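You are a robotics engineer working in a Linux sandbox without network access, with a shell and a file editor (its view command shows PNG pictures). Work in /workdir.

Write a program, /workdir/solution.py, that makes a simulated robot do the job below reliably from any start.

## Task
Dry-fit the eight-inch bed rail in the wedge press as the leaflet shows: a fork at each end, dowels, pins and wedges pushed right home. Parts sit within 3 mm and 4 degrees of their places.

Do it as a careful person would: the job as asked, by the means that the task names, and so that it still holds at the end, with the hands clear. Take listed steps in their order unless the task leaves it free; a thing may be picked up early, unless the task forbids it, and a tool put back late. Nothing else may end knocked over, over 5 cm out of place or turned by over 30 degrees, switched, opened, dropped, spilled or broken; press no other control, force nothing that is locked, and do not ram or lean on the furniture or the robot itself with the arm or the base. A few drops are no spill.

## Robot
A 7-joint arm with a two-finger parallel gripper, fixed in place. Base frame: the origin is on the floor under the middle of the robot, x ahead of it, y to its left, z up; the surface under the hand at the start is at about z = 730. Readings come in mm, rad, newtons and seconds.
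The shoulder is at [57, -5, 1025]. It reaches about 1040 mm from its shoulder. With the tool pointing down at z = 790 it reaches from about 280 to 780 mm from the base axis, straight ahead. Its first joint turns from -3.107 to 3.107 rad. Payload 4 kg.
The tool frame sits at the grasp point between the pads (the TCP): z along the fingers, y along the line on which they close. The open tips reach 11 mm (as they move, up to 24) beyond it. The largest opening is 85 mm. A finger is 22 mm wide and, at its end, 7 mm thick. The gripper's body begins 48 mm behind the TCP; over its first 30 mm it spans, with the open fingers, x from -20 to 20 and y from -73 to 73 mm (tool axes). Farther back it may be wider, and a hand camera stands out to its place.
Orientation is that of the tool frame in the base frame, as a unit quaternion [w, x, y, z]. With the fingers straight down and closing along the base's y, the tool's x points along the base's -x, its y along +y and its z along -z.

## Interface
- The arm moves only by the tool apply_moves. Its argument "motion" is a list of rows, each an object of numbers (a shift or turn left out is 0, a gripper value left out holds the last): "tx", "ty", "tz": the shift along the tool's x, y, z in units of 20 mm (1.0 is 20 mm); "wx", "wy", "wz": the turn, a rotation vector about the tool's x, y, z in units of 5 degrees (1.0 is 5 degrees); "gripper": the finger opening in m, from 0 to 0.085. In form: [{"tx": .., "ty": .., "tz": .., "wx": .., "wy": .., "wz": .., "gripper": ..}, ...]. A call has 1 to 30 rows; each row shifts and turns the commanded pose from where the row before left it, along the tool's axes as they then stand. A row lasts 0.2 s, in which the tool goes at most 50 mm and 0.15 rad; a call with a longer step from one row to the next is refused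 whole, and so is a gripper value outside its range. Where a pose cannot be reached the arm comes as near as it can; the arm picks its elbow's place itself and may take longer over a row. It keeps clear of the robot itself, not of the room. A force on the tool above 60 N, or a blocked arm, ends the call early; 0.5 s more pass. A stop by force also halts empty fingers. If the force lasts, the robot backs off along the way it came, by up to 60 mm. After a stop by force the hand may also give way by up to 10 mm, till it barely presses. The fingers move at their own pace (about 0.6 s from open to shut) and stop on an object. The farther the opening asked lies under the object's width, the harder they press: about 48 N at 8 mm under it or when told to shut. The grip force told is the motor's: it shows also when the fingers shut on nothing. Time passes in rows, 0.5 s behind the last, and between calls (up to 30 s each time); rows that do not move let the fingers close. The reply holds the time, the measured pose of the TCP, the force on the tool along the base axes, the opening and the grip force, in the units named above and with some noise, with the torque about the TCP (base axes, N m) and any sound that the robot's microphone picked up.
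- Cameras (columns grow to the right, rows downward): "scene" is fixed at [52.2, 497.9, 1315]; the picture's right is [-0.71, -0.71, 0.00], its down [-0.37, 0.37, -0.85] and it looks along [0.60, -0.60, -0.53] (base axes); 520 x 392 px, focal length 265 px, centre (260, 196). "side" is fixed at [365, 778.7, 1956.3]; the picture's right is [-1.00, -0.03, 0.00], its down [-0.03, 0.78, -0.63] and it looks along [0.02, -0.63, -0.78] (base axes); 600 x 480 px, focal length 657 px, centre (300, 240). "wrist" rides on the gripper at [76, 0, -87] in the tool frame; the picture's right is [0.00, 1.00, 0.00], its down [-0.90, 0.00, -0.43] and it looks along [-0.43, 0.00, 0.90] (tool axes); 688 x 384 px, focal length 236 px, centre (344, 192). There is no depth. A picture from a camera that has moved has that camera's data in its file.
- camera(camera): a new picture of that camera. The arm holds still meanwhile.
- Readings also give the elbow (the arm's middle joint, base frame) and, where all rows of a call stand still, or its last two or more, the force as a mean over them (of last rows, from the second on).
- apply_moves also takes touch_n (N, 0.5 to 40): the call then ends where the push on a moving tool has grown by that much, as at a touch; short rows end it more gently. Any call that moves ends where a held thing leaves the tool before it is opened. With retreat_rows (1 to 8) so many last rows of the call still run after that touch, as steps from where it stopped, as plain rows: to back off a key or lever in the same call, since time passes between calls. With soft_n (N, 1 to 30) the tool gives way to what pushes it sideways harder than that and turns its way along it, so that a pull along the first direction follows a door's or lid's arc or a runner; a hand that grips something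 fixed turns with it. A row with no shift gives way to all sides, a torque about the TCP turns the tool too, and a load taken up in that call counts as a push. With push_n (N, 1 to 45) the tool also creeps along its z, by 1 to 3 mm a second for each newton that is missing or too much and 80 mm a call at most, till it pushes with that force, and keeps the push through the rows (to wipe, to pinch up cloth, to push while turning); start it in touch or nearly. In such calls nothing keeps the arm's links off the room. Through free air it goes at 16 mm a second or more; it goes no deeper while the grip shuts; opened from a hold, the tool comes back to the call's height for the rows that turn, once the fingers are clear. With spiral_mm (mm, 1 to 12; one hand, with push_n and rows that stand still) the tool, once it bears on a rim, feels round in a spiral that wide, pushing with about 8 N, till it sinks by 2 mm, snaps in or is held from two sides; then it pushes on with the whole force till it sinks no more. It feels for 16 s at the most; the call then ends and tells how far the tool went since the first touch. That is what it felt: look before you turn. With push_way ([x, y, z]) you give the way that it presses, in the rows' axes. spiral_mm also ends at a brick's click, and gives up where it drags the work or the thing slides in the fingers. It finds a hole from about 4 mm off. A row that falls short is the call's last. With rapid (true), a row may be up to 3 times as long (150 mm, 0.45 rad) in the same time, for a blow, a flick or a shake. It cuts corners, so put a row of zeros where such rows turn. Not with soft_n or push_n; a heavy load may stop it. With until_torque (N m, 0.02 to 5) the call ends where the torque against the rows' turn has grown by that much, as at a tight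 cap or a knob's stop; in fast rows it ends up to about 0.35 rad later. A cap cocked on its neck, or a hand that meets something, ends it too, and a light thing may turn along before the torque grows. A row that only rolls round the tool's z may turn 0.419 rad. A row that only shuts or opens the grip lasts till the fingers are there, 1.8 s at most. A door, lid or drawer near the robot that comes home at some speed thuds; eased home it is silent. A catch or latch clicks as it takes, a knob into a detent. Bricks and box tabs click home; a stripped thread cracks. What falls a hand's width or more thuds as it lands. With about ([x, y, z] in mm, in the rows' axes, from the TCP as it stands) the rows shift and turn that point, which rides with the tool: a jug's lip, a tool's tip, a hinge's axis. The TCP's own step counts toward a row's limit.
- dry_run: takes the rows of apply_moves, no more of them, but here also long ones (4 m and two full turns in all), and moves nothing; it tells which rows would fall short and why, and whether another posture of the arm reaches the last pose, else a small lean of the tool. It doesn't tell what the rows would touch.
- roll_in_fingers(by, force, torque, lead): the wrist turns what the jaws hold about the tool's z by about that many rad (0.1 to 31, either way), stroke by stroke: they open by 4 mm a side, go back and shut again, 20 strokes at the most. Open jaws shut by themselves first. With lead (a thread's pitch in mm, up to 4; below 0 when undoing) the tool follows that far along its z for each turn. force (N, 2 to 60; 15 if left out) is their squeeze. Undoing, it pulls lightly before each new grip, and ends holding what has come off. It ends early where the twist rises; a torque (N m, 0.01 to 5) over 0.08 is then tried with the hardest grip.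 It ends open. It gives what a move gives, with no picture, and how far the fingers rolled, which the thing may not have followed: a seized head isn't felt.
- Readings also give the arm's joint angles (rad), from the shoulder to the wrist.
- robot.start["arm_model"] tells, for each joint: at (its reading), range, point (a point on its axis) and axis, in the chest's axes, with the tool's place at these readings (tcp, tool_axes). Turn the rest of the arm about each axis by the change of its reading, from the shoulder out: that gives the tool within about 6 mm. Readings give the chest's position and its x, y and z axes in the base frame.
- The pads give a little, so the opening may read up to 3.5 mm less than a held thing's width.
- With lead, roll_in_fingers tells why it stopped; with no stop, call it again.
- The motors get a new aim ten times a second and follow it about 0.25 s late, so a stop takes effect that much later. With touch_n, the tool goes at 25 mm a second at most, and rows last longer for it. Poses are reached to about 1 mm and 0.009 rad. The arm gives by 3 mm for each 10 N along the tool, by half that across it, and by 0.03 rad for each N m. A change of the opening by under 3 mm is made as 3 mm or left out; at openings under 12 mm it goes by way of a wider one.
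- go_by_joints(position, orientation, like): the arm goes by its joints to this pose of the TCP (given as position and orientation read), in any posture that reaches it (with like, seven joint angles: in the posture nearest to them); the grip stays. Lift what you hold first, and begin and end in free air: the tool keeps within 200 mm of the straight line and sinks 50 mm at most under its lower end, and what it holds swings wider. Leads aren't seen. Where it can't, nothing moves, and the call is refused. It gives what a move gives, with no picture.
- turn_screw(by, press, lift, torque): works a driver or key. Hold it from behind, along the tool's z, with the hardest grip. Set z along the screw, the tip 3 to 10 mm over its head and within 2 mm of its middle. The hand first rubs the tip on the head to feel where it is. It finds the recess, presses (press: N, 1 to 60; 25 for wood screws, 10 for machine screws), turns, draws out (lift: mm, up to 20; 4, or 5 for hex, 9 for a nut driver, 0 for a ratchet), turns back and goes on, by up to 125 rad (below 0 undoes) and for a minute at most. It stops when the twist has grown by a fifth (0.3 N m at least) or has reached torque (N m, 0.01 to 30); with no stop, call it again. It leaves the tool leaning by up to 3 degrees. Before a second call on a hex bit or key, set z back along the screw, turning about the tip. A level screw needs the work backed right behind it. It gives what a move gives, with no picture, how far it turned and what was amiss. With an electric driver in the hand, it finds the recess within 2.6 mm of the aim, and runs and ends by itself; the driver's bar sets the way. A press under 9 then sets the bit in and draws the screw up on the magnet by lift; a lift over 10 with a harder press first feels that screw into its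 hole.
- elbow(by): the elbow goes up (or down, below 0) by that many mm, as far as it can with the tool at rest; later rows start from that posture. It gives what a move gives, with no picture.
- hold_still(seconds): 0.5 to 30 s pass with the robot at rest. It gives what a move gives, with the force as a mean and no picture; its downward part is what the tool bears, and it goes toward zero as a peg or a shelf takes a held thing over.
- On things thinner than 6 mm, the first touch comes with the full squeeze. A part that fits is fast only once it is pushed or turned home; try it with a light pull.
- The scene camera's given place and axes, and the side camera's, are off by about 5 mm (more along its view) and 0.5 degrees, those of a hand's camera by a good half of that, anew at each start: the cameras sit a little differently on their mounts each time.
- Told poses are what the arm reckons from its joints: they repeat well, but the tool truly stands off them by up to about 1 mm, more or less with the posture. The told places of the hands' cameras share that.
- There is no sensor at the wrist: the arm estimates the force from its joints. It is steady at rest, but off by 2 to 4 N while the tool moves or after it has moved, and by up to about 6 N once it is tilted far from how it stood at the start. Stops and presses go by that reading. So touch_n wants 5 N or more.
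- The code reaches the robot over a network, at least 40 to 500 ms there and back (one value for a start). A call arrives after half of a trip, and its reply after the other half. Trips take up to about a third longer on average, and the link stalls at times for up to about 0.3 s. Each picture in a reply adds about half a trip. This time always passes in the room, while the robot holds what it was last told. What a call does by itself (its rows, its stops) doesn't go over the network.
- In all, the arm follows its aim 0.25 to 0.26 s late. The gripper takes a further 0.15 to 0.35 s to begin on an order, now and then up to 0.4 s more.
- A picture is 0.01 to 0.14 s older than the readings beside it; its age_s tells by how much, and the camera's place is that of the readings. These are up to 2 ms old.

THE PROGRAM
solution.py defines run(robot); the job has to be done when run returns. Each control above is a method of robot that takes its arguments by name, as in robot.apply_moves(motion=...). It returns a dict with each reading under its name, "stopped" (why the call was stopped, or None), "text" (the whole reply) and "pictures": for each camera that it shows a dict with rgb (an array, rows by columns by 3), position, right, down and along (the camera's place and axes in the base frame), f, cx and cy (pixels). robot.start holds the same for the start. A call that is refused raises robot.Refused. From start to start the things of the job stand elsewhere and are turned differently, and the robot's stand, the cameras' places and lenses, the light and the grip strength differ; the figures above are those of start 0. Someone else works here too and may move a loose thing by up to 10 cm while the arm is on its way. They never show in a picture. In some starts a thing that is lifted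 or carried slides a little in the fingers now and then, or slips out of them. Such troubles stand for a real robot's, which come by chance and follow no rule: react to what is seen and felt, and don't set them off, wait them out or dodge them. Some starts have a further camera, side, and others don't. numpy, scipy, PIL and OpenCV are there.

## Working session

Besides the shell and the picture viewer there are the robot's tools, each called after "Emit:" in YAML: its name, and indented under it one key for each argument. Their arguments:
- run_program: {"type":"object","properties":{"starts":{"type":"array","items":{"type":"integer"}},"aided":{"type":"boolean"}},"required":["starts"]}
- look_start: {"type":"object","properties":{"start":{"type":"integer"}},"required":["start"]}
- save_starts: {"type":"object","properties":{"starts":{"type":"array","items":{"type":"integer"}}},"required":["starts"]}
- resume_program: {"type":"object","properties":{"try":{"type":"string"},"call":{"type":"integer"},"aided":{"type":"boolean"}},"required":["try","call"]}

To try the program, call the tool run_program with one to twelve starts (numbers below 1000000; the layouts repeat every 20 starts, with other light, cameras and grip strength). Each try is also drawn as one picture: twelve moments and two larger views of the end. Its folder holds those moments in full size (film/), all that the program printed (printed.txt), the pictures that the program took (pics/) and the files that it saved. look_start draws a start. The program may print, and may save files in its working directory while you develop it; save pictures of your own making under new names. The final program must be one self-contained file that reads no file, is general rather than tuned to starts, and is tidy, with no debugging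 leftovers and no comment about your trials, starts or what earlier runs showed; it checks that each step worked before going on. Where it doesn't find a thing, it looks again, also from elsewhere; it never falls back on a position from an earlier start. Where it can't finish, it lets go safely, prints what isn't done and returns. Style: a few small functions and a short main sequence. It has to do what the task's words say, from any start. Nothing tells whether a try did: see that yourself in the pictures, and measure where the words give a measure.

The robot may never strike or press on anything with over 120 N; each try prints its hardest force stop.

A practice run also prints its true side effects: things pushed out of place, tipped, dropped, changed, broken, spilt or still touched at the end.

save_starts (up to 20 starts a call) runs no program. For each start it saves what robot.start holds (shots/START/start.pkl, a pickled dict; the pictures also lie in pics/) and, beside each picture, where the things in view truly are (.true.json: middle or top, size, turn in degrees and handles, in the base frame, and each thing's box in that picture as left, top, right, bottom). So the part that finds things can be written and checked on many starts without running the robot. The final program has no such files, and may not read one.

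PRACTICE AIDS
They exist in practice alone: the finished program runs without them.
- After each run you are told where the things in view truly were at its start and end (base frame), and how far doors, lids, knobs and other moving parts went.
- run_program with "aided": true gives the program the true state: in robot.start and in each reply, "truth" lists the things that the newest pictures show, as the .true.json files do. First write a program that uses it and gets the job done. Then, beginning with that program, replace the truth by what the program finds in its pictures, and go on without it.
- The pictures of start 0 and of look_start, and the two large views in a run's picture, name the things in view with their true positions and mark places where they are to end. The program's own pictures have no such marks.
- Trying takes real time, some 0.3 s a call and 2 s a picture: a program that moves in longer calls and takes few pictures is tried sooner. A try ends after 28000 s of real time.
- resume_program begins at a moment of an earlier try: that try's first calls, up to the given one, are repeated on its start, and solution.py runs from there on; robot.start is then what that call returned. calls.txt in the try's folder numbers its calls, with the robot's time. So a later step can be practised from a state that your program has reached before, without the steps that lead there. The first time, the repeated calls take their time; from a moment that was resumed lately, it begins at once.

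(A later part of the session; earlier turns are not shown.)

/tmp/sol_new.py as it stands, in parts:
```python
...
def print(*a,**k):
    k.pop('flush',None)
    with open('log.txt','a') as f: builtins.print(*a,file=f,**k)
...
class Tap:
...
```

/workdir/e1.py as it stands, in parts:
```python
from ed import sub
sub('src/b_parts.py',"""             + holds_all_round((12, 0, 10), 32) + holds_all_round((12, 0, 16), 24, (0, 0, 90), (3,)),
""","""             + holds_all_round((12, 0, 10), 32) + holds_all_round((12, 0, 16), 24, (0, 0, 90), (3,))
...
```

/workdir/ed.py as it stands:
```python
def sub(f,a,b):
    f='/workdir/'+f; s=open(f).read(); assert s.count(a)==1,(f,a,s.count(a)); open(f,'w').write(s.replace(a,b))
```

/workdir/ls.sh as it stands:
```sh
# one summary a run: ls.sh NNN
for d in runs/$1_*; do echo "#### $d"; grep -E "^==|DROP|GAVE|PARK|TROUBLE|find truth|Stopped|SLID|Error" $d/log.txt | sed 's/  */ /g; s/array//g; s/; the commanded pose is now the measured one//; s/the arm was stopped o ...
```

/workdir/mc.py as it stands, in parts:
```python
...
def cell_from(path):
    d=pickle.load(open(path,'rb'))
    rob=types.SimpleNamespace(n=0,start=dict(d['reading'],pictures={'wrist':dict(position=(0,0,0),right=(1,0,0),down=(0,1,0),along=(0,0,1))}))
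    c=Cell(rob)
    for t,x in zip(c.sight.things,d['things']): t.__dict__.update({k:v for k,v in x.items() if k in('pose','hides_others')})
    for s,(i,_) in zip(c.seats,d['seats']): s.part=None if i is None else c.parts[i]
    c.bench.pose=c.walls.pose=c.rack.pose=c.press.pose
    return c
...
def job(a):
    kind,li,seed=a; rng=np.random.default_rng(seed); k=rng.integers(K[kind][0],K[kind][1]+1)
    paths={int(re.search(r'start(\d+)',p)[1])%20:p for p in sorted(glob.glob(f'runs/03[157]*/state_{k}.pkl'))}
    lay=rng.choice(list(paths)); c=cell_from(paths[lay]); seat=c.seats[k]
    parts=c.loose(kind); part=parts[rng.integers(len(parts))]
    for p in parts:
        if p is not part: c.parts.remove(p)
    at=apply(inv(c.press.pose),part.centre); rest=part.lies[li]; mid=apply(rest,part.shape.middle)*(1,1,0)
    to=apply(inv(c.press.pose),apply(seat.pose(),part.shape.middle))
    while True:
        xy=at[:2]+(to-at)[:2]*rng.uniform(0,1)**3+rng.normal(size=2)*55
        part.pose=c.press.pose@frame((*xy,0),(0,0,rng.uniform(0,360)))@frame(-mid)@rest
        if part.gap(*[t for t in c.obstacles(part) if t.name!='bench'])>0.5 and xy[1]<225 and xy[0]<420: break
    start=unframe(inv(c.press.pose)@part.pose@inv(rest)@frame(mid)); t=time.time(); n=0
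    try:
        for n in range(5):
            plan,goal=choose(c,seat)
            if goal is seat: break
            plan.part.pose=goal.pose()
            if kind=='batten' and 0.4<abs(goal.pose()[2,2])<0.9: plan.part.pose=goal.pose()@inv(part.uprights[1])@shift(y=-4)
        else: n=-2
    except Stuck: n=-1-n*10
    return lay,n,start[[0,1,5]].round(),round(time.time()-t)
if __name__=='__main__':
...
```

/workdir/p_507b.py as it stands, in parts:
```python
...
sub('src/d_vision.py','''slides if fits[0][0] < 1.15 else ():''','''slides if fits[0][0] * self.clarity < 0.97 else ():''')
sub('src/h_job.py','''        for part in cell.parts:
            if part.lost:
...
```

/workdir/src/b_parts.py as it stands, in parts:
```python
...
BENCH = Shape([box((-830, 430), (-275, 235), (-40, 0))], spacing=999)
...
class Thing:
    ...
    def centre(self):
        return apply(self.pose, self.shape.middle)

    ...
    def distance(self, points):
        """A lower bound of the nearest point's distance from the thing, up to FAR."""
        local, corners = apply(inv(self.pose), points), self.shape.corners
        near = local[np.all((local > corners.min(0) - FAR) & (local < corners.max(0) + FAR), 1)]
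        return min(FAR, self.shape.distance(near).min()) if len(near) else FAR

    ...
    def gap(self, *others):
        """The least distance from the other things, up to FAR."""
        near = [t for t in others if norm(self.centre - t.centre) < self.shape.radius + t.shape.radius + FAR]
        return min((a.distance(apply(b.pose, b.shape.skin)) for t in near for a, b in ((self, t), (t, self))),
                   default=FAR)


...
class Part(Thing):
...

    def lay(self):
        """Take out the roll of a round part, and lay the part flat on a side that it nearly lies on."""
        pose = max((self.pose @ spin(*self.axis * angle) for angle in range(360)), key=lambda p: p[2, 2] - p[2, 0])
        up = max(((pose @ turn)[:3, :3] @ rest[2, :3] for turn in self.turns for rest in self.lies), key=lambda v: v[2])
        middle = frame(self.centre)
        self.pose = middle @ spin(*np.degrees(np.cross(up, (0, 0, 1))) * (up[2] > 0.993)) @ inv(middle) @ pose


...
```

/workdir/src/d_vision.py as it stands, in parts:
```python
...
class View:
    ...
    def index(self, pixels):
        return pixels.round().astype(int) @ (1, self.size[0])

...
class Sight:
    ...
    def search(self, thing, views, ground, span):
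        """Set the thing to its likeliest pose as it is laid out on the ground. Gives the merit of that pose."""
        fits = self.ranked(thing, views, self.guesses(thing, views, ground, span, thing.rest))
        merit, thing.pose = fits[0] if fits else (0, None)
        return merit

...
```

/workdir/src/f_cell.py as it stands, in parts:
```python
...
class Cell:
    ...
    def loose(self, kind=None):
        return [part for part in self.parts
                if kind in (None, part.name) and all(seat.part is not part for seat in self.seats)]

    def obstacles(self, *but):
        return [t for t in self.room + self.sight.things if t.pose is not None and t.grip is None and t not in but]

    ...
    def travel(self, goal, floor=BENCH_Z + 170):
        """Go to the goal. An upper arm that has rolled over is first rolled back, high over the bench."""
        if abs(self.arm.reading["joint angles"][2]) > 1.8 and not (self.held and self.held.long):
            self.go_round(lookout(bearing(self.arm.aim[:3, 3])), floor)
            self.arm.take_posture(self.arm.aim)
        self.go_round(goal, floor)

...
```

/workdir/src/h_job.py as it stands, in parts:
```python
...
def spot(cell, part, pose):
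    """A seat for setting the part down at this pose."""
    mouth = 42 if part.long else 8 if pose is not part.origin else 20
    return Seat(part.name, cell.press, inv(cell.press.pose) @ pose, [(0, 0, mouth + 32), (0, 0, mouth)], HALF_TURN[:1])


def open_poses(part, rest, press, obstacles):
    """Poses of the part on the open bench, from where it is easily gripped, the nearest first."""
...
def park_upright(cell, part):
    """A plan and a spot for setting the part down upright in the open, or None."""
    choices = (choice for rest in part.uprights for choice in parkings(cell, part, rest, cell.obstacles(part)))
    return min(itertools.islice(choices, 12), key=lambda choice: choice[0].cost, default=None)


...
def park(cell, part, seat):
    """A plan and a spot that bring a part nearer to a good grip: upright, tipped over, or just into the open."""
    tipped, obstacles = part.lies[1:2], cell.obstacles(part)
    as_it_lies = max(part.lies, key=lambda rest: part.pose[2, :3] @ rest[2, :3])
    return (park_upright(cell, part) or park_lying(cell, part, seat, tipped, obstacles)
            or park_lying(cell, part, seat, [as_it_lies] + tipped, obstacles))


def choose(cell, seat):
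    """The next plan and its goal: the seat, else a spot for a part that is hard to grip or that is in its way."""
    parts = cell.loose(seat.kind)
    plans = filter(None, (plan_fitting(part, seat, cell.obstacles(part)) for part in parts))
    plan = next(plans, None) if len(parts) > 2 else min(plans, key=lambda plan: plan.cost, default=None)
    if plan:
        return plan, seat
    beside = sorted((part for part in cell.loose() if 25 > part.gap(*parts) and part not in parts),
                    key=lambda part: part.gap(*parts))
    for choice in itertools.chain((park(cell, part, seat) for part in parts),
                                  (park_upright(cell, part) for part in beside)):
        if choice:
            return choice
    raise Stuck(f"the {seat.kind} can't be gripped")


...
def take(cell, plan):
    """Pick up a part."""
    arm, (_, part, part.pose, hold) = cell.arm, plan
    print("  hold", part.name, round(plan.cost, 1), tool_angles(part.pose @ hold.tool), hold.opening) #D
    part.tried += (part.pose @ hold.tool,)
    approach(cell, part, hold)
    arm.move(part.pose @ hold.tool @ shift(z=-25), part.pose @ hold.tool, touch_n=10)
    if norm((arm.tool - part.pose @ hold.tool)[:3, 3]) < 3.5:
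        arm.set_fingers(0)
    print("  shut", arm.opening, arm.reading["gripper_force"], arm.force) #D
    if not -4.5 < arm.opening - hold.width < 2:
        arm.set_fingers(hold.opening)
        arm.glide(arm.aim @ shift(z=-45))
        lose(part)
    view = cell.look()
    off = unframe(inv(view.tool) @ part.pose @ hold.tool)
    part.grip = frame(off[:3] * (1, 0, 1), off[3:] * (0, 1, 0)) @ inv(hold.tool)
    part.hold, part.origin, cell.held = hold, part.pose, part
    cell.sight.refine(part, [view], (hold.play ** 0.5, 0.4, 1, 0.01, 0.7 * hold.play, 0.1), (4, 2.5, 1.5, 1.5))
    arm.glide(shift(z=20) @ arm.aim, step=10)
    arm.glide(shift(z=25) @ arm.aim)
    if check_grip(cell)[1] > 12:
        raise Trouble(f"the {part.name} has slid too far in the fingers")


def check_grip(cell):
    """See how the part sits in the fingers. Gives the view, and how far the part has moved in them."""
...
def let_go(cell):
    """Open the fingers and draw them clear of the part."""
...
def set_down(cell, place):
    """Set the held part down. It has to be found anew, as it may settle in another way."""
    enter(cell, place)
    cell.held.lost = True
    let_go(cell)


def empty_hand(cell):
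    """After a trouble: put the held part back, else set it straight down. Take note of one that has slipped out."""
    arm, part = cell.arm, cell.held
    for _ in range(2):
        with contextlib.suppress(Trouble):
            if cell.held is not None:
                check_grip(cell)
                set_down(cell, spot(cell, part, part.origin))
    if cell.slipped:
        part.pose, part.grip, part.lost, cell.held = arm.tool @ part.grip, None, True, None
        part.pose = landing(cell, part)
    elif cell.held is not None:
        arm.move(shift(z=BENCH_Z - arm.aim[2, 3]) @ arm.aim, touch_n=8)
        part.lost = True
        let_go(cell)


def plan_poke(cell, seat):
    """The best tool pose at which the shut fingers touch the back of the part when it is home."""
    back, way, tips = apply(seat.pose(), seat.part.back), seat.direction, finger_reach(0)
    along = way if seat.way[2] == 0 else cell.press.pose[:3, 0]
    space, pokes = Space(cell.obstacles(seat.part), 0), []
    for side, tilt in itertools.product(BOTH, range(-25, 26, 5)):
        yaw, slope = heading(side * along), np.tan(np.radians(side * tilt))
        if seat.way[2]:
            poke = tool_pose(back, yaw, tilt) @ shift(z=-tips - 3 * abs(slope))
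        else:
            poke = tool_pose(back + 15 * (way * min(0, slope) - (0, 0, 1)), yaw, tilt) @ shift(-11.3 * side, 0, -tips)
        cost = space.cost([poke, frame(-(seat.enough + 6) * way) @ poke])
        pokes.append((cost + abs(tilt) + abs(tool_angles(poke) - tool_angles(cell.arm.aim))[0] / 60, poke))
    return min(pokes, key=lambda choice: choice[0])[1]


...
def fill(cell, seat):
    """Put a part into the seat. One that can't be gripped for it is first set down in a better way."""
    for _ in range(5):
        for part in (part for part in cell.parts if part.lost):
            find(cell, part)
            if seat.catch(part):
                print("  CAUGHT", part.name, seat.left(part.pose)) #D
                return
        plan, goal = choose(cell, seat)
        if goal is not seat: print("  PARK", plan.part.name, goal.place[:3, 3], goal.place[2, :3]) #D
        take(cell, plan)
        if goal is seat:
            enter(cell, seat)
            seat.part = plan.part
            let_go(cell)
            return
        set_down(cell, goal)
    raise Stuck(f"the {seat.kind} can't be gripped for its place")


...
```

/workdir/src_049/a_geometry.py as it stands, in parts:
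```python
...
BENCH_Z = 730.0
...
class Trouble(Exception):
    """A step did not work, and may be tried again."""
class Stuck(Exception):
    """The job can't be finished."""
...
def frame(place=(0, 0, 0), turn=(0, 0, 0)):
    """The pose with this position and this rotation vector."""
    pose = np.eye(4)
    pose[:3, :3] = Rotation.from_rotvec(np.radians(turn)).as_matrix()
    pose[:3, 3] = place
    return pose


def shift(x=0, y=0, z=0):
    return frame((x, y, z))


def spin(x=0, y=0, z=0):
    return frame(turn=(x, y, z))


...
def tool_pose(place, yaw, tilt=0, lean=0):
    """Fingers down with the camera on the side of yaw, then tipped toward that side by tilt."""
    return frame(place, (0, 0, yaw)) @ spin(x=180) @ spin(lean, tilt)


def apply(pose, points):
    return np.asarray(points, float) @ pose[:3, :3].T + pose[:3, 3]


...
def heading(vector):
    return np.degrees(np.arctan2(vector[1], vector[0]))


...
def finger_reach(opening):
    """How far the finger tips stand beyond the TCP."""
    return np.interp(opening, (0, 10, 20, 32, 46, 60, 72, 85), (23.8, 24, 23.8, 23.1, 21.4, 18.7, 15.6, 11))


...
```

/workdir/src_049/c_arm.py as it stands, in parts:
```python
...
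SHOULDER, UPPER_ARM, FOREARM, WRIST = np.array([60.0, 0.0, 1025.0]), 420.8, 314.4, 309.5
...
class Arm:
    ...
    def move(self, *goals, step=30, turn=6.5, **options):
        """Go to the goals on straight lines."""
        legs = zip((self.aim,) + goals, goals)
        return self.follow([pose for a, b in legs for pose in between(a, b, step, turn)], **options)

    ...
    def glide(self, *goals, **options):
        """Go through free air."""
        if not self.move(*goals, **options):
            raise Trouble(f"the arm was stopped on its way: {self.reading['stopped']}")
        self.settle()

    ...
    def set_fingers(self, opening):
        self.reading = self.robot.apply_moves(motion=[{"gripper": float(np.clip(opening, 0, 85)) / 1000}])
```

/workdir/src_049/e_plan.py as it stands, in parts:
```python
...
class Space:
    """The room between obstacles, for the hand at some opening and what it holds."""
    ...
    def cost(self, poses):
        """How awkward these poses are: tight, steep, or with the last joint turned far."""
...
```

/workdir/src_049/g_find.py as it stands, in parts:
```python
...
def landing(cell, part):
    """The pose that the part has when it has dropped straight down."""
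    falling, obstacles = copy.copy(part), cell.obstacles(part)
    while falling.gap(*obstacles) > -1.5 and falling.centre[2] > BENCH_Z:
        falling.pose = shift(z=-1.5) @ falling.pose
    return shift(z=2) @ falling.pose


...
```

```bash
cd /workdir && awk '/== 0/{f=1} /find 234/{f=0} f' runs/052_start527/log.txt | grep -v 'true held' | cut -c1-150 | head -70; grep 'true held' runs/052_start527/log.txt | head -8; cat pl.py
```

```text
== 0 call 45 t=69.4 cpu=34
  hold wide board 1.3 [-0.07  0.    0.01] 34
   sees 50 wide board 1.03 [ 0.11  0.36 -0.05 -0.    0.    0.08]
   sees 54 wide board 1.05 [ 0.04 -0.11  0.16  0.    0.   -0.02]
  shut 19.7 60.7 [0.4 1.9 2.9]
   grip 60 wide board 47.7 [ -0.51  -0.3  -46.93  -0.01  -0.3    0.1 ] 19.7
  SLID 60 wide board 47.7
  TROUBLE 60 the wide board has slid too far in the fingers 19.7
Trying again: the wide board has slid too far in the fingers.
   grip 61 wide board 0.1 [-0.11  0.    0.03  0.   -0.    0.02] 19.7
   grip 63 wide board 17.4 [ 0.38 -0.12 -0.52  0.    4.91  0.1 ] 19.7
  SLID 63 wide board 17.4
   grip 65 wide board 0.1 [ 0.04  0.02 -0.02  0.    0.    0.04] 19.7
  mouth [-1.7   0.74 -1.05 -0.08  0.12  0.02]
   grip 67 wide board 0.1 [ 0.01  0.01 -0.02  0.    0.    0.02] 19.7
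  in wide board [0. 0. 0.] [ 0.25 -0.48 27.54 -0.21  0.12  0.04] [-1.1  0.2  1.9] stopped in row 1: th
  press 27.7/5 True [ -2.32  -0.64 -27.37  -0.42   0.08   0.03] [-1.69  0.01 -4.58]
  press 28.2/8 True [ -2.44   0.56 -27.56   0.04   0.08   0.01] [-1.5  -0.49 -8.3 ]
  press 28.4/13 True [ -2.54   0.06 -27.55  -0.19  -0.04   0.02] [ -3.84   0.61 -12.32]
  press 28.3/18 True [ -2.51  -1.44 -27.15  -0.08  -0.04   0.01] [ -5.45   0.92 -17.2 ]
  press 28.6/23 True [ -2.51  -1.14 -27.15   0.49  -0.04  -0.01] [ -7.2    0.52 -22.48]
  press 28.7/28 True [ -2.49  -1.94 -26.95   0.38  -0.04  -0.01] [ -7.49  -0.37 -27.17]
   grip 77 wide board 0.2 [ 0.07 -0.06  0.07  0.    0.01  0.02] 19.7
  mouth [-0.04 -0.16  0.3   0.02  0.12  0.06]
   grip 79 wide board 0.1 [0.02 0.01 0.03 0.   0.01 0.01] 19.7
  in wide board [-1.  0.  0.] [-0.56 -0.05 27.23  0.01  0.12 -0.04] [-1.2  0.3 -1.9] stopped in row 1: th
  press 27.5/7 True [ -2.2   -0.23 -27.01  -0.2    0.08  -0.02] [-1.05  0.61 -6.53]
  press 27.8/12 True [ -2.2   -0.03 -27.01  -0.2    0.08  -0.02] [ -2.75   1.61 -11.31]
  press 28.0/16 True [ -2.2    0.07 -27.01  -0.08   0.08  -0.03] [ -2.41   1.61 -15.65]
  press 28.3/21 True [ -2.2   -0.33 -27.01  -0.08   0.08  -0.03] [ -3.52   1.72 -20.48]
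  press 28.4/26 True [ -2.19  -1.23 -26.81   0.14   0.08  -0.04] [ -5.72   1.23 -25.21]
   grip 88 wide board 0.2 [ 0.01 -0.06  0.07  0.   -0.01  0.04] 19.7
  mouth [-0.77 -0.11 -1.72  0.02 -0.22 -0.02]
   grip 90 wide board 0.1 [-0.    0.01  0.05  0.   -0.01  0.01] 19.7
  in wide board [1. 0. 0.] [ 1.32  0.12 26.97 -0.09 -0.11  0.11] [ 1.   0.4 -0.3] stopped in row 1: th
  press 27.6/6 True [ -2.38  -0.55 -27.12   0.15  -0.14   0.25] [-2.48 -1.5  -5.51]
  press 27.8/10 True [ -2.38  -0.45 -27.12   0.15  -0.02   0.25] [-3.71 -2.1  -9.42]
  press 28.1/15 True [ -2.38  -0.65 -27.12   0.03  -0.02   0.25] [ -5.36  -1.91 -14.8 ]
  press 28.4/20 True [ -2.38  -0.45 -27.12   0.14  -0.02   0.13] [ -6.75  -1.91 -19.3 ]
  press 28.7/25 True [ -2.38  -0.65 -27.12   0.02  -0.02   0.02] [ -8.15  -1.81 -24.1 ]
   grip 99 wide board 0.2 [ 0.02  0.05  0.1   0.   -0.   -0.05] 19.7
  mouth [ 1.51  0.6   0.33  0.03  0.01 -0.16]
  in wide board [0.  1.1 0. ] [ 0.51  1.2  30.43  0.03  0.01 -0.16] [-1.3  2.  -0.2] None
   grip 102 wide board 0.1 [-0.02 -0.    0.06  0.   -0.   -0.  ] 19.7
  mouth [ 0.58  1.31  0.68  0.04  0.01 -0.17]
  in wide board [ 0.  -1.1  0. ] [ 0.28 -0.99 30.38  0.04  0.01 -0.17] [ 0.9  1.2 -0.6] None
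   grip 105 wide board 0.0 [-0.02 -0.    0.03  0.   -0.    0.  ] 19.7
  mouth [ 0.61 -0.57 -0.62  0.04  0.01 -0.16]
   grip 107 wide board 0.0 [-0.01  0.01  0.02  0.   -0.    0.  ] 19.7
  in wide board [-2.  0.  0.] [-1.75 -0.56 27.45 -0.08  0.13 -0.15] [-0.6  1.4  1.4] stopped in row 1: th
  press 27.6/3 True [ -2.03   0.35 -27.35  -0.22   0.08   0.11] [-1.23  0.6  -2.71]
  press 27.9/10 True [ -2.02  -0.05 -27.25  -0.34   0.08  -0.  ] [-0.88  1.9  -9.46]
  press 28.1/14 True [ -1.82  -0.25 -27.17  -0.34   0.08  -0.  ] [ -3.04   2.71 -13.69]
  press 28.2/19 True [ -1.71  -0.05 -27.08   0.46  -0.04  -0.04] [ -4.03   1.51 -18.23]
  press 28.1/21 True [ -1.59  -1.15 -26.79   0.23  -0.04   0.09] [ -3.84   2.11 -20.85]
  press 28.4/26 True [ -1.59  -0.85 -26.79   0.46   0.08   0.08] [ -3.63   1.51 -25.49]
   grip 117 wide board 0.3 [ 0.07 -0.06  0.12  0.    0.01  0.05] 19.7
  mouth [-1.75  0.07 -0.02  0.26  0.01 -0.11]
   grip 119 wide board 0.1 [0.01 0.01 0.05 0.   0.01 0.01] 19.7
  in wide board [2. 0. 0.] [ 1.36 -0.3  26.76  0.14  0.13 -0.1 ] [ 1.1  0.6 -0.5] stopped in row 1: th
  press 27.2/6 True [ -2.09  -0.26 -26.73   0.    -0.06   0.1 ] [-1.91 -0.89 -5.86]
  press 27.4/11 True [ -2.08  -0.86 -26.63  -0.23  -0.06   0.11] [ -2.8    0.81 -10.5 ]
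  press 27.6/16 True [ -2.08  -0.76 -26.63  -0.23  -0.06   0.11] [ -4.11   0.81 -15.31]
  press 28.3/21 True [ -2.3    0.34 -26.91   0.34   0.17  -0.03] [ -4.05   0.01 -20.43]
  press 28.4/25 True [ -2.3   -0.16 -26.81   0.23   0.28  -0.02] [ -5.35   0.12 -25.04]
   grip 128 wide board 0.2 [-0.04  0.01  0.06  0.   -0.01 -0.06] 19.7
  mouth [ 1.34 -0.73 -0.15 -0.2   0.24 -0.03]
   grip 130 wide board 0.1 [-0.03 -0.02  0.06  0.   -0.01 -0.01] 19.7
  in wide board [-3.5  0.   0. ] [-3.46 -0.42 27.44 -0.3   0.24 -0.04] [-0.5  0.2 -1.4] stopped in row 1: th
  press 27.6/7 True [ -1.61   0.67 -27.14  -0.14   0.11   0.11] [-0.88  1.31 -7.15]
   true held 60 wide board [ 0.23  0.97 46.69] tilt 0
   true held 61 wide board [-0.07  0.98 -0.23] tilt 0
   true held 63 wide board [ 5.04  3.54 -0.09] tilt 5
   true held 65 wide board [ 0.34  2.44 -0.38] tilt 2
   true held 67 wide board [0.07 3.   0.41] tilt 2
   true held 77 wide board [ 0.5   3.97 -0.34] tilt 3
   true held 79 wide board [ 0.49  3.95 -0.22] tilt 3
   true held 88 wide board [ 0.28  4.02 -0.47] tilt 3
import sys,cv2,numpy as np,pickle
run,scale,cols=sys.argv[1],float(sys.argv[2]),int(sys.argv[3]); ims=[]
for n in sys.argv[4:]:
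    im=pickle.load(open(f'runs/{run}/look_{int(n):04d}.pkl','rb'))[0]['rgb'][...,::-1].copy(); im=cv2.resize(im,None,fx=scale,fy=scale,interpolation=cv2.INTER_AREA if scale<1 else cv2.INTER_CUBIC)
    cv2.putText(im,n,(5,20),0,0.7,(0,255,255),2); ims.append(im)
while len(ims)%cols: ims.append(ims[0]*0)
cv2.imwrite('v/t.png',np.vstack([np.hstack(ims[i:i+cols]) for i in range(0,len(ims),cols)]))
```

```bash
cd /workdir && cat > p_527.py <<'EOF'
from ed import sub
sub('src/b_parts.py','''    def lay(self):
''','''    def lie(self, pose):
        """The way of lying on the bench that is most like this pose."""
        return max(self.lies, key=lambda rest: pose[2, :3] @ rest[2, :3])

    def lay(self):
''')
sub('src/h_job.py','''    as_it_lies = max(part.lies, key=lambda rest: part.pose[2, :3] @ rest[2, :3])
''','')
sub('src/h_job.py','''[as_it_lies] + tipped''','''[part.lie(part.pose)] + tipped''')
sub('src/h_job.py','''    if check_grip(cell)[1] > 12:
        raise''','''    if check_grip(cell)[1] > 12:
        if part.long:
            lower(cell)
        raise''')
sub('src/h_job.py','''def empty_hand(cell):
    """After a trouble: put the held part back, else set it straight down. Take note of one that has slipped out."""
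    arm, part = cell.arm, cell.held
    for _ in range(2):
        with contextlib.suppress(Trouble):
            if cell.held is not None:
                check_grip(cell)
                set_down(cell, spot(cell, part, part.origin))
    if cell.slipped:
        part.pose, part.grip, part.lost, cell.held = arm.tool @ part.grip, None, True, None
        part.pose = landing(cell, part)
    elif cell.held is not None:
        arm.move(shift(z=BENCH_Z - arm.aim[2, 3]) @ arm.aim, touch_n=8)
        part.lost = True
        let_go(cell)
''','''def lower(cell):
    """Set the held part straight down."""
    cell.arm.move(shift(z=BENCH_Z - cell.arm.aim[2, 3]) @ cell.arm.aim, touch_n=8)
    cell.held.lost = True
    let_go(cell)


def refuges(cell, part):
    """Spots for the held part, for as long as it is held: where it came from, then on the open bench."""
    yield spot(cell, part, part.origin)
    space = Space(cell.obstacles(), cell.arm.opening)
    for pose in open_poses(part, part.lie(part.origin), cell.press, cell.obstacles()):
        if cell.held is None or cell.slipped:
            return
        if space.cost([pose @ inv(part.grip), shift(z=75) @ pose @ inv(part.grip)]) < np.inf:
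            yield spot(cell, part, pose)


def empty_hand(cell):
    """After a trouble: set the held part down, or take note that it has slipped out."""
    part = cell.held
    for place in itertools.islice(refuges(cell, part), 3) if part else ():
        with contextlib.suppress(Trouble):
            check_grip(cell)
            set_down(cell, place)
    if cell.slipped:
        part.pose, part.grip, part.lost, cell.held = cell.arm.tool @ part.grip, None, True, None
        part.pose = landing(cell, part)
    elif cell.held is not None:
        lower(cell)
''')
EOF
python p_527.py; sed -n '/^def open_poses/,/^def parkings/p' src/h_job.py
```

```text
def open_poses(part, rest, press, obstacles):
    """Poses of the part on the open bench, from where it is easily gripped, the nearest first."""
    space, parked, middle = Space(obstacles, 85), copy.copy(part), apply(rest, part.shape.middle) * (1, 1, 0)
    places = apply(press.pose, np.mgrid[-470:340:50, -170:191:40, 0:1].reshape(3, -1).T)
    for place, yaw in itertools.product(sorted(places, key=lambda place: norm(place - part.centre)), range(0, 360, 45)):
        parked.pose = frame(place, (0, 0, heading(press.pose[:3, 0]) + yaw)) @ frame(-middle) @ rest
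        over = (tool_pose(parked.centre + (0, 0, 45), heading(parked.pose[:3, 1]) + side) for side in CROSSWISE)
        if parked.gap(*[t for t in obstacles if t.name != "bench"]) > 28 and min(map(space.gap, over)) > 15:
            yield parked.pose


def parkings(cell, part, rest, obstacles):
```

```bash
cd /workdir && python - <<'EOF'
s=open('src/h_job.py').read()
a=s.index('def refuges('); b=s.index('def plan_poke(')
s=s[:a]+'''def put_back(cell, part):
    """Set the held part down where it came from, else on the open bench, else straight down."""
    obstacles, to_tool = cell.obstacles(), inv(part.grip)
    others = (pose for pose in open_poses(part, part.lie(part.origin), cell.press, obstacles)
              if Space(obstacles, cell.arm.opening).cost([pose @ to_tool, shift(z=75) @ pose @ to_tool]) < np.inf)
    for pose in itertools.chain([part.origin], itertools.islice(others, 2)):
        with contextlib.suppress(Trouble):
            check_grip(cell)
            set_down(cell, spot(cell, part, pose))
        if cell.held is None or cell.slipped:
            return
    lower(cell)


def empty_hand(cell):
    """After a trouble: put the held part back, or take note that it has slipped out."""
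    part = cell.held
    if part is not None:
        put_back(cell, part)
    if cell.slipped:
        part.pose, part.grip, part.lost, cell.held = cell.arm.tool @ part.grip, None, True, None
        part.pose = landing(cell, part)


'''+s[b:]
open('src/h_job.py','w').write(s)
EOF
cat > t11.py <<'EOF'
# faked failures at the seat and at the origin, for the wide board, a dowel, the narrow board, a fork, the batten; faked slide at the lift
DONE=set(); CUR=[0]
def idx(c,seat): return c.seats.index(seat) if seat in c.seats else -1
_feel=feel_in
def feel_in(c,seat,aside):
    i=idx(c,seat); k=CUR[0]
    if k in (0,3,7,8,10,11,13):
        if i==k and ('a',k) not in DONE: DONE.add(('a',k)); raise Trouble('faked')
        if i==-1 and ('a',k) in DONE and ('b',k) not in DONE: DONE.add(('b',k)); print('  FAKE origin fails'); raise Trouble('faked')
    if i==-1: print('  FAKE spot',seat.place[:3,3])
    return _feel(c,seat,aside)
_cg=check_grip
def check_grip(c):
    r=_cg(c); k=CUR[0]
    if k in (0,10) and ('c',k) not in DONE: DONE.add(('c',k)); print('  FAKE slide at lift'); return r[0],20
    return r
_c9=complete
def complete(c,s):
    CUR[0]=c.seats.index(s); _c9(c,s)
_run=run
def run(robot):
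    _run(Tap(robot))
EOF
sh mk.sh t11.py; sed -i 's/DROP|GAVE/DROP|FAKE|CAUGHT|GAVE/' ls.sh
```

```text
(no output)
```

Emit:
run_program:
  starts: [547,542]
  aided: true

```text
start 547: the program ran to its end; ended at 2773 s after 1392 calls; force stops 1, the hardest at 60 N; side effects: none; picture: runs/053_start547/film.png
truly, at the start (base frame, mm): wide cherry board middle [445.0, 346.0, 805.0], turned 0.0 degrees; narrow cherry board middle [445.0, 274.0, 773.0], turned 0.0 degrees; shouldered batten middle [289.0, -12.0, 741.0], turned -86.0 degrees; walnut fork middle [404.0, -445.0, 782.0], turned -108.0 degrees; steel pin middle [445.0, -293.0, 755.0], turned -90.0 degrees; red wedge middle [378.0, 71.0, 740.0], turned 123.0 degrees; walnut fork middle [474.0, -461.0, 782.0], turned -102.0 degrees; steel pin middle [445.0, -347.0, 755.0], turned -90.0 degrees; red wedge middle [360.0, -153.0, 740.0], turned -82.0 degrees; fluted dowel middle [298.0, -296.0, 756.0], turned -90.0 degrees; fluted dowel middle [298.0, -340.0, 756.0], turned -90.0 degrees; fluted dowel middle [298.0, -384.0, 756.0], turned -90.0 degrees; fluted dowel middle [342.0, -296.0, 756.0], turned -90.0 degrees; fluted dowel middle [342.0, -340.0, 756.0], turned -90.0 degrees; fluted dowel middle [342.0, -384.0, 756.0], turned -90.0 degrees
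truly, at the end (base frame, mm): wide cherry board middle [467.0, -16.0, 815.0], turned -90.0 degrees; narrow cherry board middle [467.0, -16.0, 916.0], turned 90.0 degrees; shouldered batten middle [467.0, -15.0, 976.0], turned -90.0 degrees; walnut fork middle [467.0, -144.0, 913.0], turned -90.0 degrees; steel pin middle [461.0, -188.0, 1003.0], turned -90.0 degrees; red wedge middle [467.0, 153.0, 997.0], turned 90.0 degrees; walnut fork middle [467.0, 113.0, 913.0], turned -90.0 degrees; steel pin middle [460.0, 158.0, 1003.0], turned -90.0 degrees; red wedge middle [468.0, -183.0, 997.0], turned -90.0 degrees; rail leaflet middle [639.0, -445.0, 863.0], turned -90.0 degrees

start 542: the program ran to its end; ended at 2218 s after 1365 calls; force stops 1, the hardest at 60 N; side effects: none; picture: runs/053_start542/film.png
truly, at the start (base frame, mm): wide cherry board middle [701.0, -70.0, 805.0], turned -45.0 degrees; narrow cherry board middle [650.0, -121.0, 773.0], turned -45.0 degrees; shouldered batten middle [349.0, -193.0, 741.0], turned -135.0 degrees; walnut fork middle [106.0, -602.0, 782.0], turned -115.0 degrees; steel pin middle [249.0, -522.0, 755.0], turned -135.0 degrees; red wedge middle [463.0, -169.0, 740.0], turned 25.0 degrees; walnut fork middle [176.0, -664.0, 782.0], turned -133.0 degrees; steel pin middle [211.0, -560.0, 755.0], turned -135.0 degrees; red wedge middle [277.0, -351.0, 740.0], turned -140.0 degrees; fluted dowel middle [112.0, -451.0, 756.0], turned -135.0 degrees; fluted dowel middle [174.0, -451.0, 756.0], turned -135.0 degrees
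truly, at the end (base frame, mm): wide cherry board middle [462.0, -340.0, 815.0], turned -135.0 degrees; narrow cherry board middle [462.0, -341.0, 916.0], turned 45.0 degrees; shouldered batten middle [422.0, -268.0, 741.0], turned -134.0 degrees; walnut fork middle [553.0, -249.0, 913.0], turned -135.0 degrees; steel pin middle [249.0, -522.0, 755.0], turned -135.0 degrees; red wedge middle [413.0, -178.0, 740.0], turned -135.0 degrees; walnut fork middle [370.0, -432.0, 913.0], turned -135.0 degrees; steel pin middle [211.0, -560.0, 755.0], turned -135.0 degrees; red wedge middle [271.0, -321.0, 740.0], turned -135.0 degrees; fluted dowel middle [411.0, -391.0, 881.0], turned 176.0 degrees; fluted dowel middle [547.0, -255.0, 881.0], turned -104.0 degrees
```

```bash
cd /workdir && sh ls.sh 053
```

```text
#### runs/053_start542
[0] FAKE slide at lift
[0] TROUBLE 63 the wide board has slid too far in the fingers 27.7
[0] find truth [(([361., 21., 75.]), 0)]
[0] SLID 118 wide board 3.2
[0] TROUBLE 121 faked 19.5
[0] SLID 128 wide board 4.7
[0] FAKE origin fails
[0] FAKE spot [ 80. -130. 0.]
[0] find truth [(([ 80., -130., 67.]), 0)]
[0] TROUBLE 186 there is no clear way for the arm 19.5
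[0] FAKE spot [ 80.36 -130.29 0.6 ]
[0] find truth [(([ 81., -130., 67.]), 0)]
[0] TROUBLE 241 there is no clear way for the arm 19.5
[0] FAKE spot [ 81.2 -130.58 0.51]
[0] find truth [(([ 81., -130., 67.]), 0)]
[0] TROUBLE 299 there is no clear way for the arm 19.5
[0] FAKE spot [ 81.89 -130.93 0.28]
[0] find truth [(([ 82., -131., 67.]), 0)]
[0] TROUBLE 355 there is no clear way for the arm 19.5
[0] FAKE spot [ 82.07 -131.4 0.54]
[0] find truth [(([ 81., -132., 67.]), 0)]
[3] TROUBLE 529 the dowel is not where it was 24.1
[3] find truth [(([-325., 169., 26.]), 0)]
[3] TROUBLE 592 faked 9.2
[3] FAKE origin fails
[3] FAKE spot [-420. 190. -0.2]
[3] find truth [(([-419., 190., 22.]), 0)]
[7] TROUBLE 849 faked 19.5
[7] FAKE origin fails
[7] FAKE spot [ 80. -130. 0.]
[7] find truth [(([ 80., -130., 35.]), 0)]
[8] TROUBLE 955 faked 45.9
[8] SLID 956 fork 3.9
[8] FAKE origin fails
[8] FAKE spot [-470. 70. 0.]
[8] find truth [(([-469., 70., 52.]), 0)]
[8] SLID 1030 fork 6.4
[10] FAKE slide at lift
[10] TROUBLE 1086 the batten has slid too far in the fingers 39.9
[10] find truth [(([ 25., 182., 11.]), 0)]
[10] TROUBLE 1137  row 1: the held thing left the tool 0.0
[10] find truth [(([23., 79., 11.]), 0)]
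[10] PARK wedge [201.15 150. -0.02] [-0. -0. 1.]
[10] TROUBLE 1179 the wedge is not where it was 36.3
[10] find truth [(([119., 133., 10.]), 0)]
[10] PARK wedge [ 58.85 150. 0.02] [0. 0. 1.]
[10] FAKE spot [ 58.85 150. 0.02]
[10] find truth [(([ 81., 149., 10.]), 0)]
[10] PARK wedge [-141.15 150. 0.02] [0. 0. 1.]
[10] FAKE spot [-141.15 150. 0.02]
[10] find truth [(([-121., 148., 10.]), 0)]
[10]Stopped: the batten can't be gripped. Not fitted: batten, pin, pin, wedge, wedge.
#### runs/053_start547
[0] FAKE slide at lift
[0] TROUBLE 64 the wide board has slid too far in the fingers 28.1
[0] find truth [(([361., 24., 75.]), 0)]
[0] TROUBLE 132 faked 19.8
[0] FAKE origin fails
[0] FAKE spot [ 330. -170. 0.]
[0] find truth [(([ 330., -170., 67.]), 0)]
[3] TROUBLE 342 faked 9.5
[3] FAKE origin fails
[3] FAKE spot [-420. 190. -0.2]
[3] find truth [(([-419., 190., 22.]), 0)]
[7] TROUBLE 585 faked 19.8
[7] FAKE origin fails
[7] FAKE spot [ 280. -170. 0.]
[7] find truth [(([ 280., -169., 35.]), 0)]
[8] TROUBLE 703 faked 46.0
[8] FAKE origin fails
[8] FAKE spot [-470. -10. 0.]
[8] find truth [(([-469., -9., 52.]), 0)]
[10] FAKE slide at lift
[10] TROUBLE 840 the batten has slid too far in the fingers 39.9
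[10] find truth [(([ 3., 178., 11.]), 0)]
[10] TROUBLE 898 faked 31.9
[10] FAKE origin fails
[10] SLID 914 batten 97.9
[10] FAKE spot [180. 190. 0.]
[10] find truth [(([170., 191., 11.]), 0)]
[11] TROUBLE 1003 faked 21.7
[11] FAKE origin fails
[11] find truth [(([-278., 37., 26.]), 23)]
[13] TROUBLE 1193 faked 31.9
[13] FAKE origin fails
[13] FAKE spot [ 51.15 110. 0.01]
[13] find truth [(([ 31., 110., 10.]), 0)]
[14] PARK wedge [-98.85 150. 0.01] [0. 0. 1.]
[14] FAKE spot [-98.85 150. 0.01]
[14] find truth [(([-120., 149., 10.]), 0)]
```

```bash
cd /workdir && awk '/TROUBLE 898/{f=1} /find truth/{if(f&&n++>=0){print;exit}} f' runs/053_start547/log.txt | cut -c1-160 | head -30; ls runs/053_start547/look_09[012]*; python pl.py 053_start547 0.7 3 $(ls runs/053_start547/look_09[012]* | sed 's/.*_0//; s/.pkl//' | head -9)
```

```text
  TROUBLE 898 faked 31.9
Trying again: faked.
   true held 899 batten [-0.64 -0.47 -1.5 ] tilt 0
   grip 899 batten 0.0 [ 0.    0.01  0.01  0.   -0.    0.01] 31.9
   true held 903 batten [-0.8   0.36 -0.99] tilt 0
   grip 903 batten 0.1 [ 0.   -0.02 -0.05 -0.   -0.   -0.  ] 31.9
  FAKE origin fails
   true held 905 batten [-0.86  0.29 -1.87] tilt 0
   grip 905 batten 0.2 [-0.   -0.06 -0.02  0.    0.01 -0.03] 31.9
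  ELBOW 905 53.13587850642954 [-0.08, 0.442, 0.428, 2.464, -0.763, 0.492, -0.3]
   -> 53.13587850642954 [-0.08, 0.442, 0.429, 2.464, -0.763, 0.494, -0.3]
   true held 914 batten [-11.57  -0.98 -12.34] tilt 24
   grip 914 batten 97.9 [  2.02   0.13  -4.28  -0.01 -23.78  -0.18] 31.9
  SLID 914 batten 97.9
  FAKE spot [180. 190.   0.]
   true held 916 batten [-8.61 -0.39 -4.05] tilt 1
   grip 916 batten 0.1 [ 0.   -0.02 -0.01 -0.   -0.   -0.01] 31.9
  mouth [-0.14 -1.18 -0.34 -0.34  0.69  0.28]
   true held 918 batten [-8.53 -0.59 -5.04] tilt 1
   grip 918 batten 0.1 [-0.   -0.05  0.08  0.    0.    0.01] 31.9
  in batten [0. 0. 0.] [ 0.34 -0.25 -1.67 -0.4  -0.05  0.11] [ 2.8 -1.2  1.3] None
   flat [(0.78, array([170., 190.,  11.])), (0.43, array([231., 190.,  11.])), (0.22, array([171., 190.,  18.]))]
  find 952 batten 1.06 0.78 [170.46 189.75  11.05] [-0.  0.  1.]
  find 952 batten 0.52 0 [231.67 194.38  12.12] [ 0.05 -0.34  0.94]
  find 952 batten 0.49 0.26 [171.3  189.67  18.76] [ 0.  1. -0.]
  find truth [(array([170., 191.,  11.]), 0)]
runs/053_start547/look_0903.pkl
runs/053_start547/look_0905.pkl
runs/053_start547/look_0914.pkl
runs/053_start547/look_0916.pkl
runs/053_start547/look_0918.pkl
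runs/053_start547/look_0927.pkl
```

View /workdir/v/t.png

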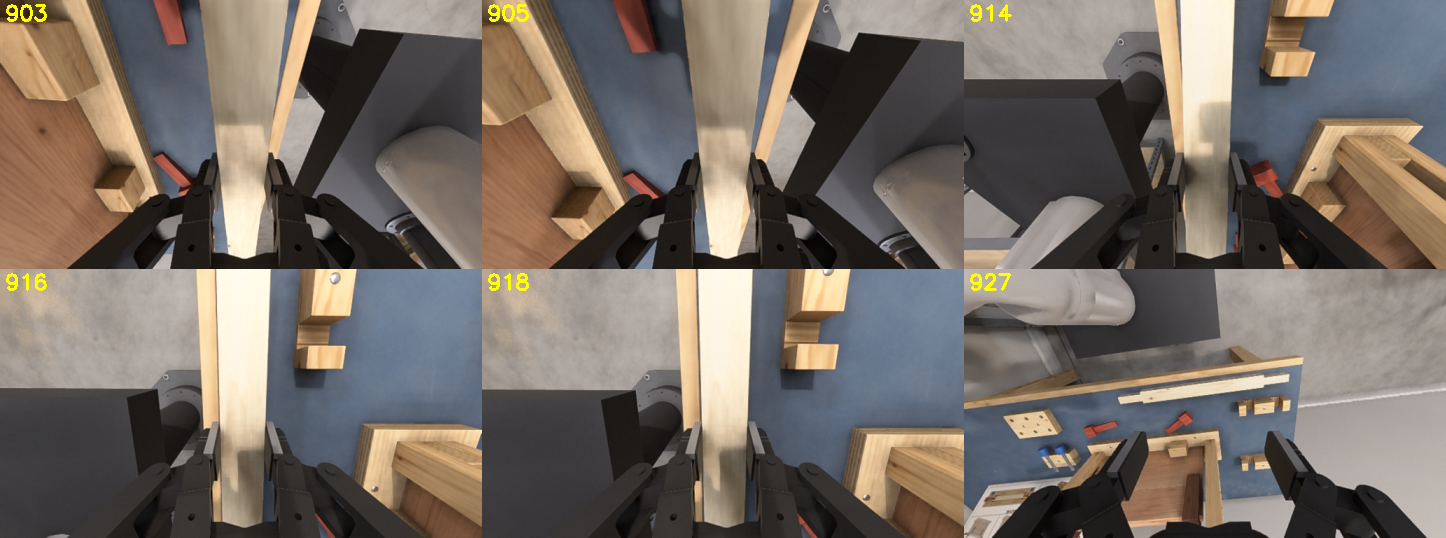

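```bash
cd /workdir && cp -r src src_053 && (timeout 3000 sh -c 'python mc.py batten 30 0 1; python mc.py fork 16 1 2; python mc.py wedge 16 0 2; python mc.py pin 16 1; python mc.py dowel 24 1' > mc_out.txt 2>&1; cat mc_out.txt)
```

```text
Still running in the background as job /tmp/bash_jobs.1000/70c5ca8f52df (pid 8042).
```

```bash
cd /workdir; cat mc_out.txt; ls /tmp/bash_jobs.1000/70c5ca8f52df; pgrep -fa mc.py; tail -3 solution.py
```

```text
batten 0 {0: 29, 1: 1} max t 2
    
batten 1 {-1: 9, 1: 17, -11: 3, -21: 1} max t 175
    16:[19, 210, 10] 16:[-54, 192, -7] 15:[109, 223, 38] 13:[43, 224, 155] 2:[21, 205, -2] 13:[38, 162, 162] 15:[-31, 201, -175] 6:[13, 152, -20] 13:[23, 140, -175] 15:[36, 223, 172] 0:[-23, 176, 11] 5:[-8, 186, 9] 16:[-1, 220, -14]
fork 1 {2: 7, 1: 9} max t 8
    
fork 2 {2: 11, -1: 4, 1: 1} max t 31
    2:[-453, 71, -46] 17:[-426, 27, 39] 2:[-476, 80, -175] 8:[-426, 39, -136]
wedge 0 {0: 12, 1: 4} max t 2
    
wedge 2 {2: 8, 1: 2, 3: 5, -1: 1} max t 26
    15:[-80, 70, 19]
pin 1 {0: 10, 1: 4, -1: 2} max t 4
    9:[-319, 59, -2] 16:[-233, -1, -78]
pid
stderr
stdout
waiter
8046 timeout 3000 sh -c python mc.py batten 30 0 1; python mc.py fork 16 1 2; python mc.py wedge 16 0 2; python mc.py pin 16 1; python mc.py dowel 24 1
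_run=run
def run(robot):
    _run(Tap(robot))
```

```bash
cd /workdir && sh fin.sh; cat > p_drag.py <<'EOF'
from ed import sub
sub('src/h_job.py','''    for choice in itertools.chain((park(cell, part, seat) for part in parts),
                                  (park_upright(cell, part) for part in beside)):
        if choice:
            return choice
    raise Stuck(f"the {seat.kind} can't be gripped")
''','''    choices = itertools.chain((park(cell, part, seat) for part in parts), (park_upright(cell, part) for part in beside))
    return next(filter(None, choices), (None, None))


def drags(cell, part):
    """Ways to draw a part over the bench with the shut fingers on its top: the room gained, tool pose and shift."""
    obstacles, moved = cell.obstacles(part), copy.copy(part)
    others, space = [thing for thing in obstacles if thing is not cell.bench], Space(obstacles, 0)
    column = apply(part.pose, part.shape.core) + np.outer(np.arange(60), (0, 0, 1))
    top = column[np.argmax(part.shape.distance(apply(inv(part.pose), column)) > 0)]
    tools = [tool_pose(top, yaw, tilt) @ shift(z=-finger_reach(0) - abs(tilt) / 5)
             for tilt in (0, 25, -25) for yaw in heading(cell.press.pose[:3, 0]) + np.arange(0, 360, 45)]
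    for step in (apply(spin(z=angle), (10, 0, 0)) for angle in range(0, 360, 20)):
        for count in range(1, 11):
            slide = frame(count * step)
            moved.pose = slide @ part.pose
            off_bench = BENCH.distance(apply(inv(cell.bench.pose), [np.r_[moved.centre[:2], BENCH_Z - 20]]))[0] > -19
            if off_bench or moved.gap(*others) < min(3, part.gap(*others) - 1):
                break
            free = (tool for tool in tools if space.cost([tool, slide @ tool, shift(z=40) @ tool]) < np.inf)
            for tool in itertools.islice(free, count in (4, 7, 10)):
                yield moved.gap(*others) + moved.gap(cell.leaflet, cell.press) / 2 - count / 10, tool, slide


def drag(cell, part):
    """Draw a part that no grip gets at into the open."""
    arm, (_, tool, slide) = cell.arm, max(drags(cell, part), key=lambda way: way[0], default=(0, None, None))
    if tool is None:
        raise Stuck(f"the {part.name} can't be gripped")
    arm.set_fingers(0)
    cell.travel(shift(z=30) @ tool, 0)
    arm.move(shift(z=-10) @ tool, touch_n=6)
    print("  DRAG", arm.robot.n, part.name, slide[:3, 3], (arm.tool - tool)[:3, 3], arm.force) #D
    arm.move(slide @ arm.aim, step=5, push_n=8)
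    print("   ->", (arm.tool - slide @ tool)[:3, 3], arm.force, arm.reading["stopped"]) #D
    part.pose, part.lost, arm.aim = slide @ part.pose, True, arm.tool
    arm.glide(shift(z=30) @ arm.aim)
''')
sub('src/h_job.py','''    """The next plan and its goal: the seat, else a spot for a part that is hard to grip or that is in its way."""''',
'''    """The next plan and its goal, if any: the seat, else a spot for a part that is hard to grip or is in its way."""''')
sub('src/h_job.py','''        plan, goal = choose(cell, seat)
''','''        plan, goal = choose(cell, seat)
        if plan is None:
            drag(cell, cell.loose(seat.kind)[0])
            continue
''')
EOF
python p_drag.py; cat mc_out.txt | tail -3
python - <<'EOF'
s=open('mc.py').read()
s=s.replace('''            plan,goal=choose(c,seat)
''','''            plan,goal=choose(c,seat)
            if plan is None:
                t1=time.time(); w=max(drags(c,part),key=lambda w:w[0],default=None)
                print('   drag',seed,lay,start[[0,1,5]].round(),w and (round(w[0]),(c.press.pose[:3,:3].T@w[2][:3,3]).round()),round(time.time()-t1),flush=True)
                if w is None: raise Stuck
                part.pose=w[2]@part.pose; continue
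''')
open('mc.py','w').write(s)
EOF
timeout 560 sh -c 'python mc.py pin 16 1; python mc.py fork 16 2; python mc.py wedge 16 2'
```

```text
1536 solution.py
    15:[-80, 70, 19]
pin 1 {0: 10, 1: 4, -1: 2} max t 4
    9:[-319, 59, -2] 16:[-233, -1, -78]
   drag 7 9 [-319.   59.   -2.] (35, array([-100.,    9.,    0.])) 0
   drag 9 16 [-233.   -1.  -78.] (28, array([ -0., -70.,   0.])) 1
pin 1 {0: 10, 1: 5, 2: 1} max t 13
    
   drag 8 17 [-426.   27.   39.] None 0
   drag 4 2 [-453.   71.  -46.] (45, array([-28.,  28.,   0.])) 0
   drag 10 2 [-476.   80. -175.] (45, array([ 28., -28.,  -0.])) 0
   drag 4 2 [-453.   71.  -46.] (45, array([-3., 40., -0.])) 0
   drag 10 2 [-476.   80. -175.] (45, array([ 28., -28.,  -0.])) 0
   drag 4 2 [-453.   71.  -46.] (45, array([10., 39., -0.])) 0
   drag 10 2 [-476.   80. -175.] (45, array([-17.,  36.,  -0.])) 0
   drag 4 2 [-453.   71.  -46.] (45, array([23., 33., -0.])) 0
   drag 10 2 [-476.   80. -175.] (45, array([-3., 40., -0.])) 0
   drag 4 2 [-453.   71.  -46.] (45, array([-40.,   4.,   0.])) 0
   drag 11 8 [-426.   39. -136.] None 1
   drag 10 2 [-476.   80. -175.] (45, array([-3., 40., -0.])) 0
fork 2 {2: 11, -2: 2, -1: 2, 1: 1} max t 255
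    2:[-453, 71, -46] 17:[-426, 27, 39] 2:[-476, 80, -175] 8:[-426, 39, -136]
   drag 5 15 [-80.  70.  19.] (45, array([14., 38., -0.])) 1
wedge 2 {2: 8, 1: 2, 3: 5, 4: 1} max t 37
    
```

```bash
cd /workdir; pkill -f 'mc.py dowel'; cat mc_out.txt | tail -2; cat > o59.py <<'EOF'
from mc import *
for lay,xy,yaw in ((17,(-426,27),39),(8,(-426,39),-136)):
    paths={int(re.search(r'start(\d+)',p)[1])%20:p for p in sorted(glob.glob(f'runs/03[157]*/state_9.pkl'))}
    c=cell_from(paths[lay]); part=c.loose('fork')[0]; rest=part.lies[2]; mid=apply(rest,part.shape.middle)*(1,1,0)
    part.pose=c.press.pose@frame((*xy,0),(0,0,yaw))@frame(-mid)@rest
    obs=c.obstacles(part); print(lay,[(t.name,round(part.gap(t),1)) for t in obs if part.gap(t)<30], norm((part.centre-SHOULDER)[:2]))
    top=apply(part.pose,part.shape.core)+(0,0,23); sp=Space(obs,0)
    for tilt in (0,25,-25): print(tilt,[round(sp.gap(tool_pose(top,heading(c.press.pose[:3,0])+y,tilt)@shift(z=-finger_reach(0)))) for y in range(0,360,45)])
    print(len(list(drags(c,part))))
EOF
python o59.py
```

```text
pin 1 {0: 10, 1: 4, -1: 2} max t 4
    9:[-319, 59, -2] 16:[-233, -1, -78]
17 [('bench', np.float64(0.0)), ('pin cradle', np.float64(22.7))] 800.6257098236998
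0 [-30, -30, -30, -30, -30, -30, -30, -30]
25 [-30, -30, -30, -30, -5, 29, 30, -30]
-25 [-5, -30, 30, -30, -30, -30, -30, -30]
0
8 [('bench', np.float64(0.0)), ('pin cradle', np.float64(21.2))] 715.5838369829241
0 [30, -30, 30, 30, 30, 30, 30, 30]
25 [-30, -30, -30, -7, 30, 30, 30, -30]
-25 [30, 30, 30, -30, -30, -30, -30, -7]
29
```

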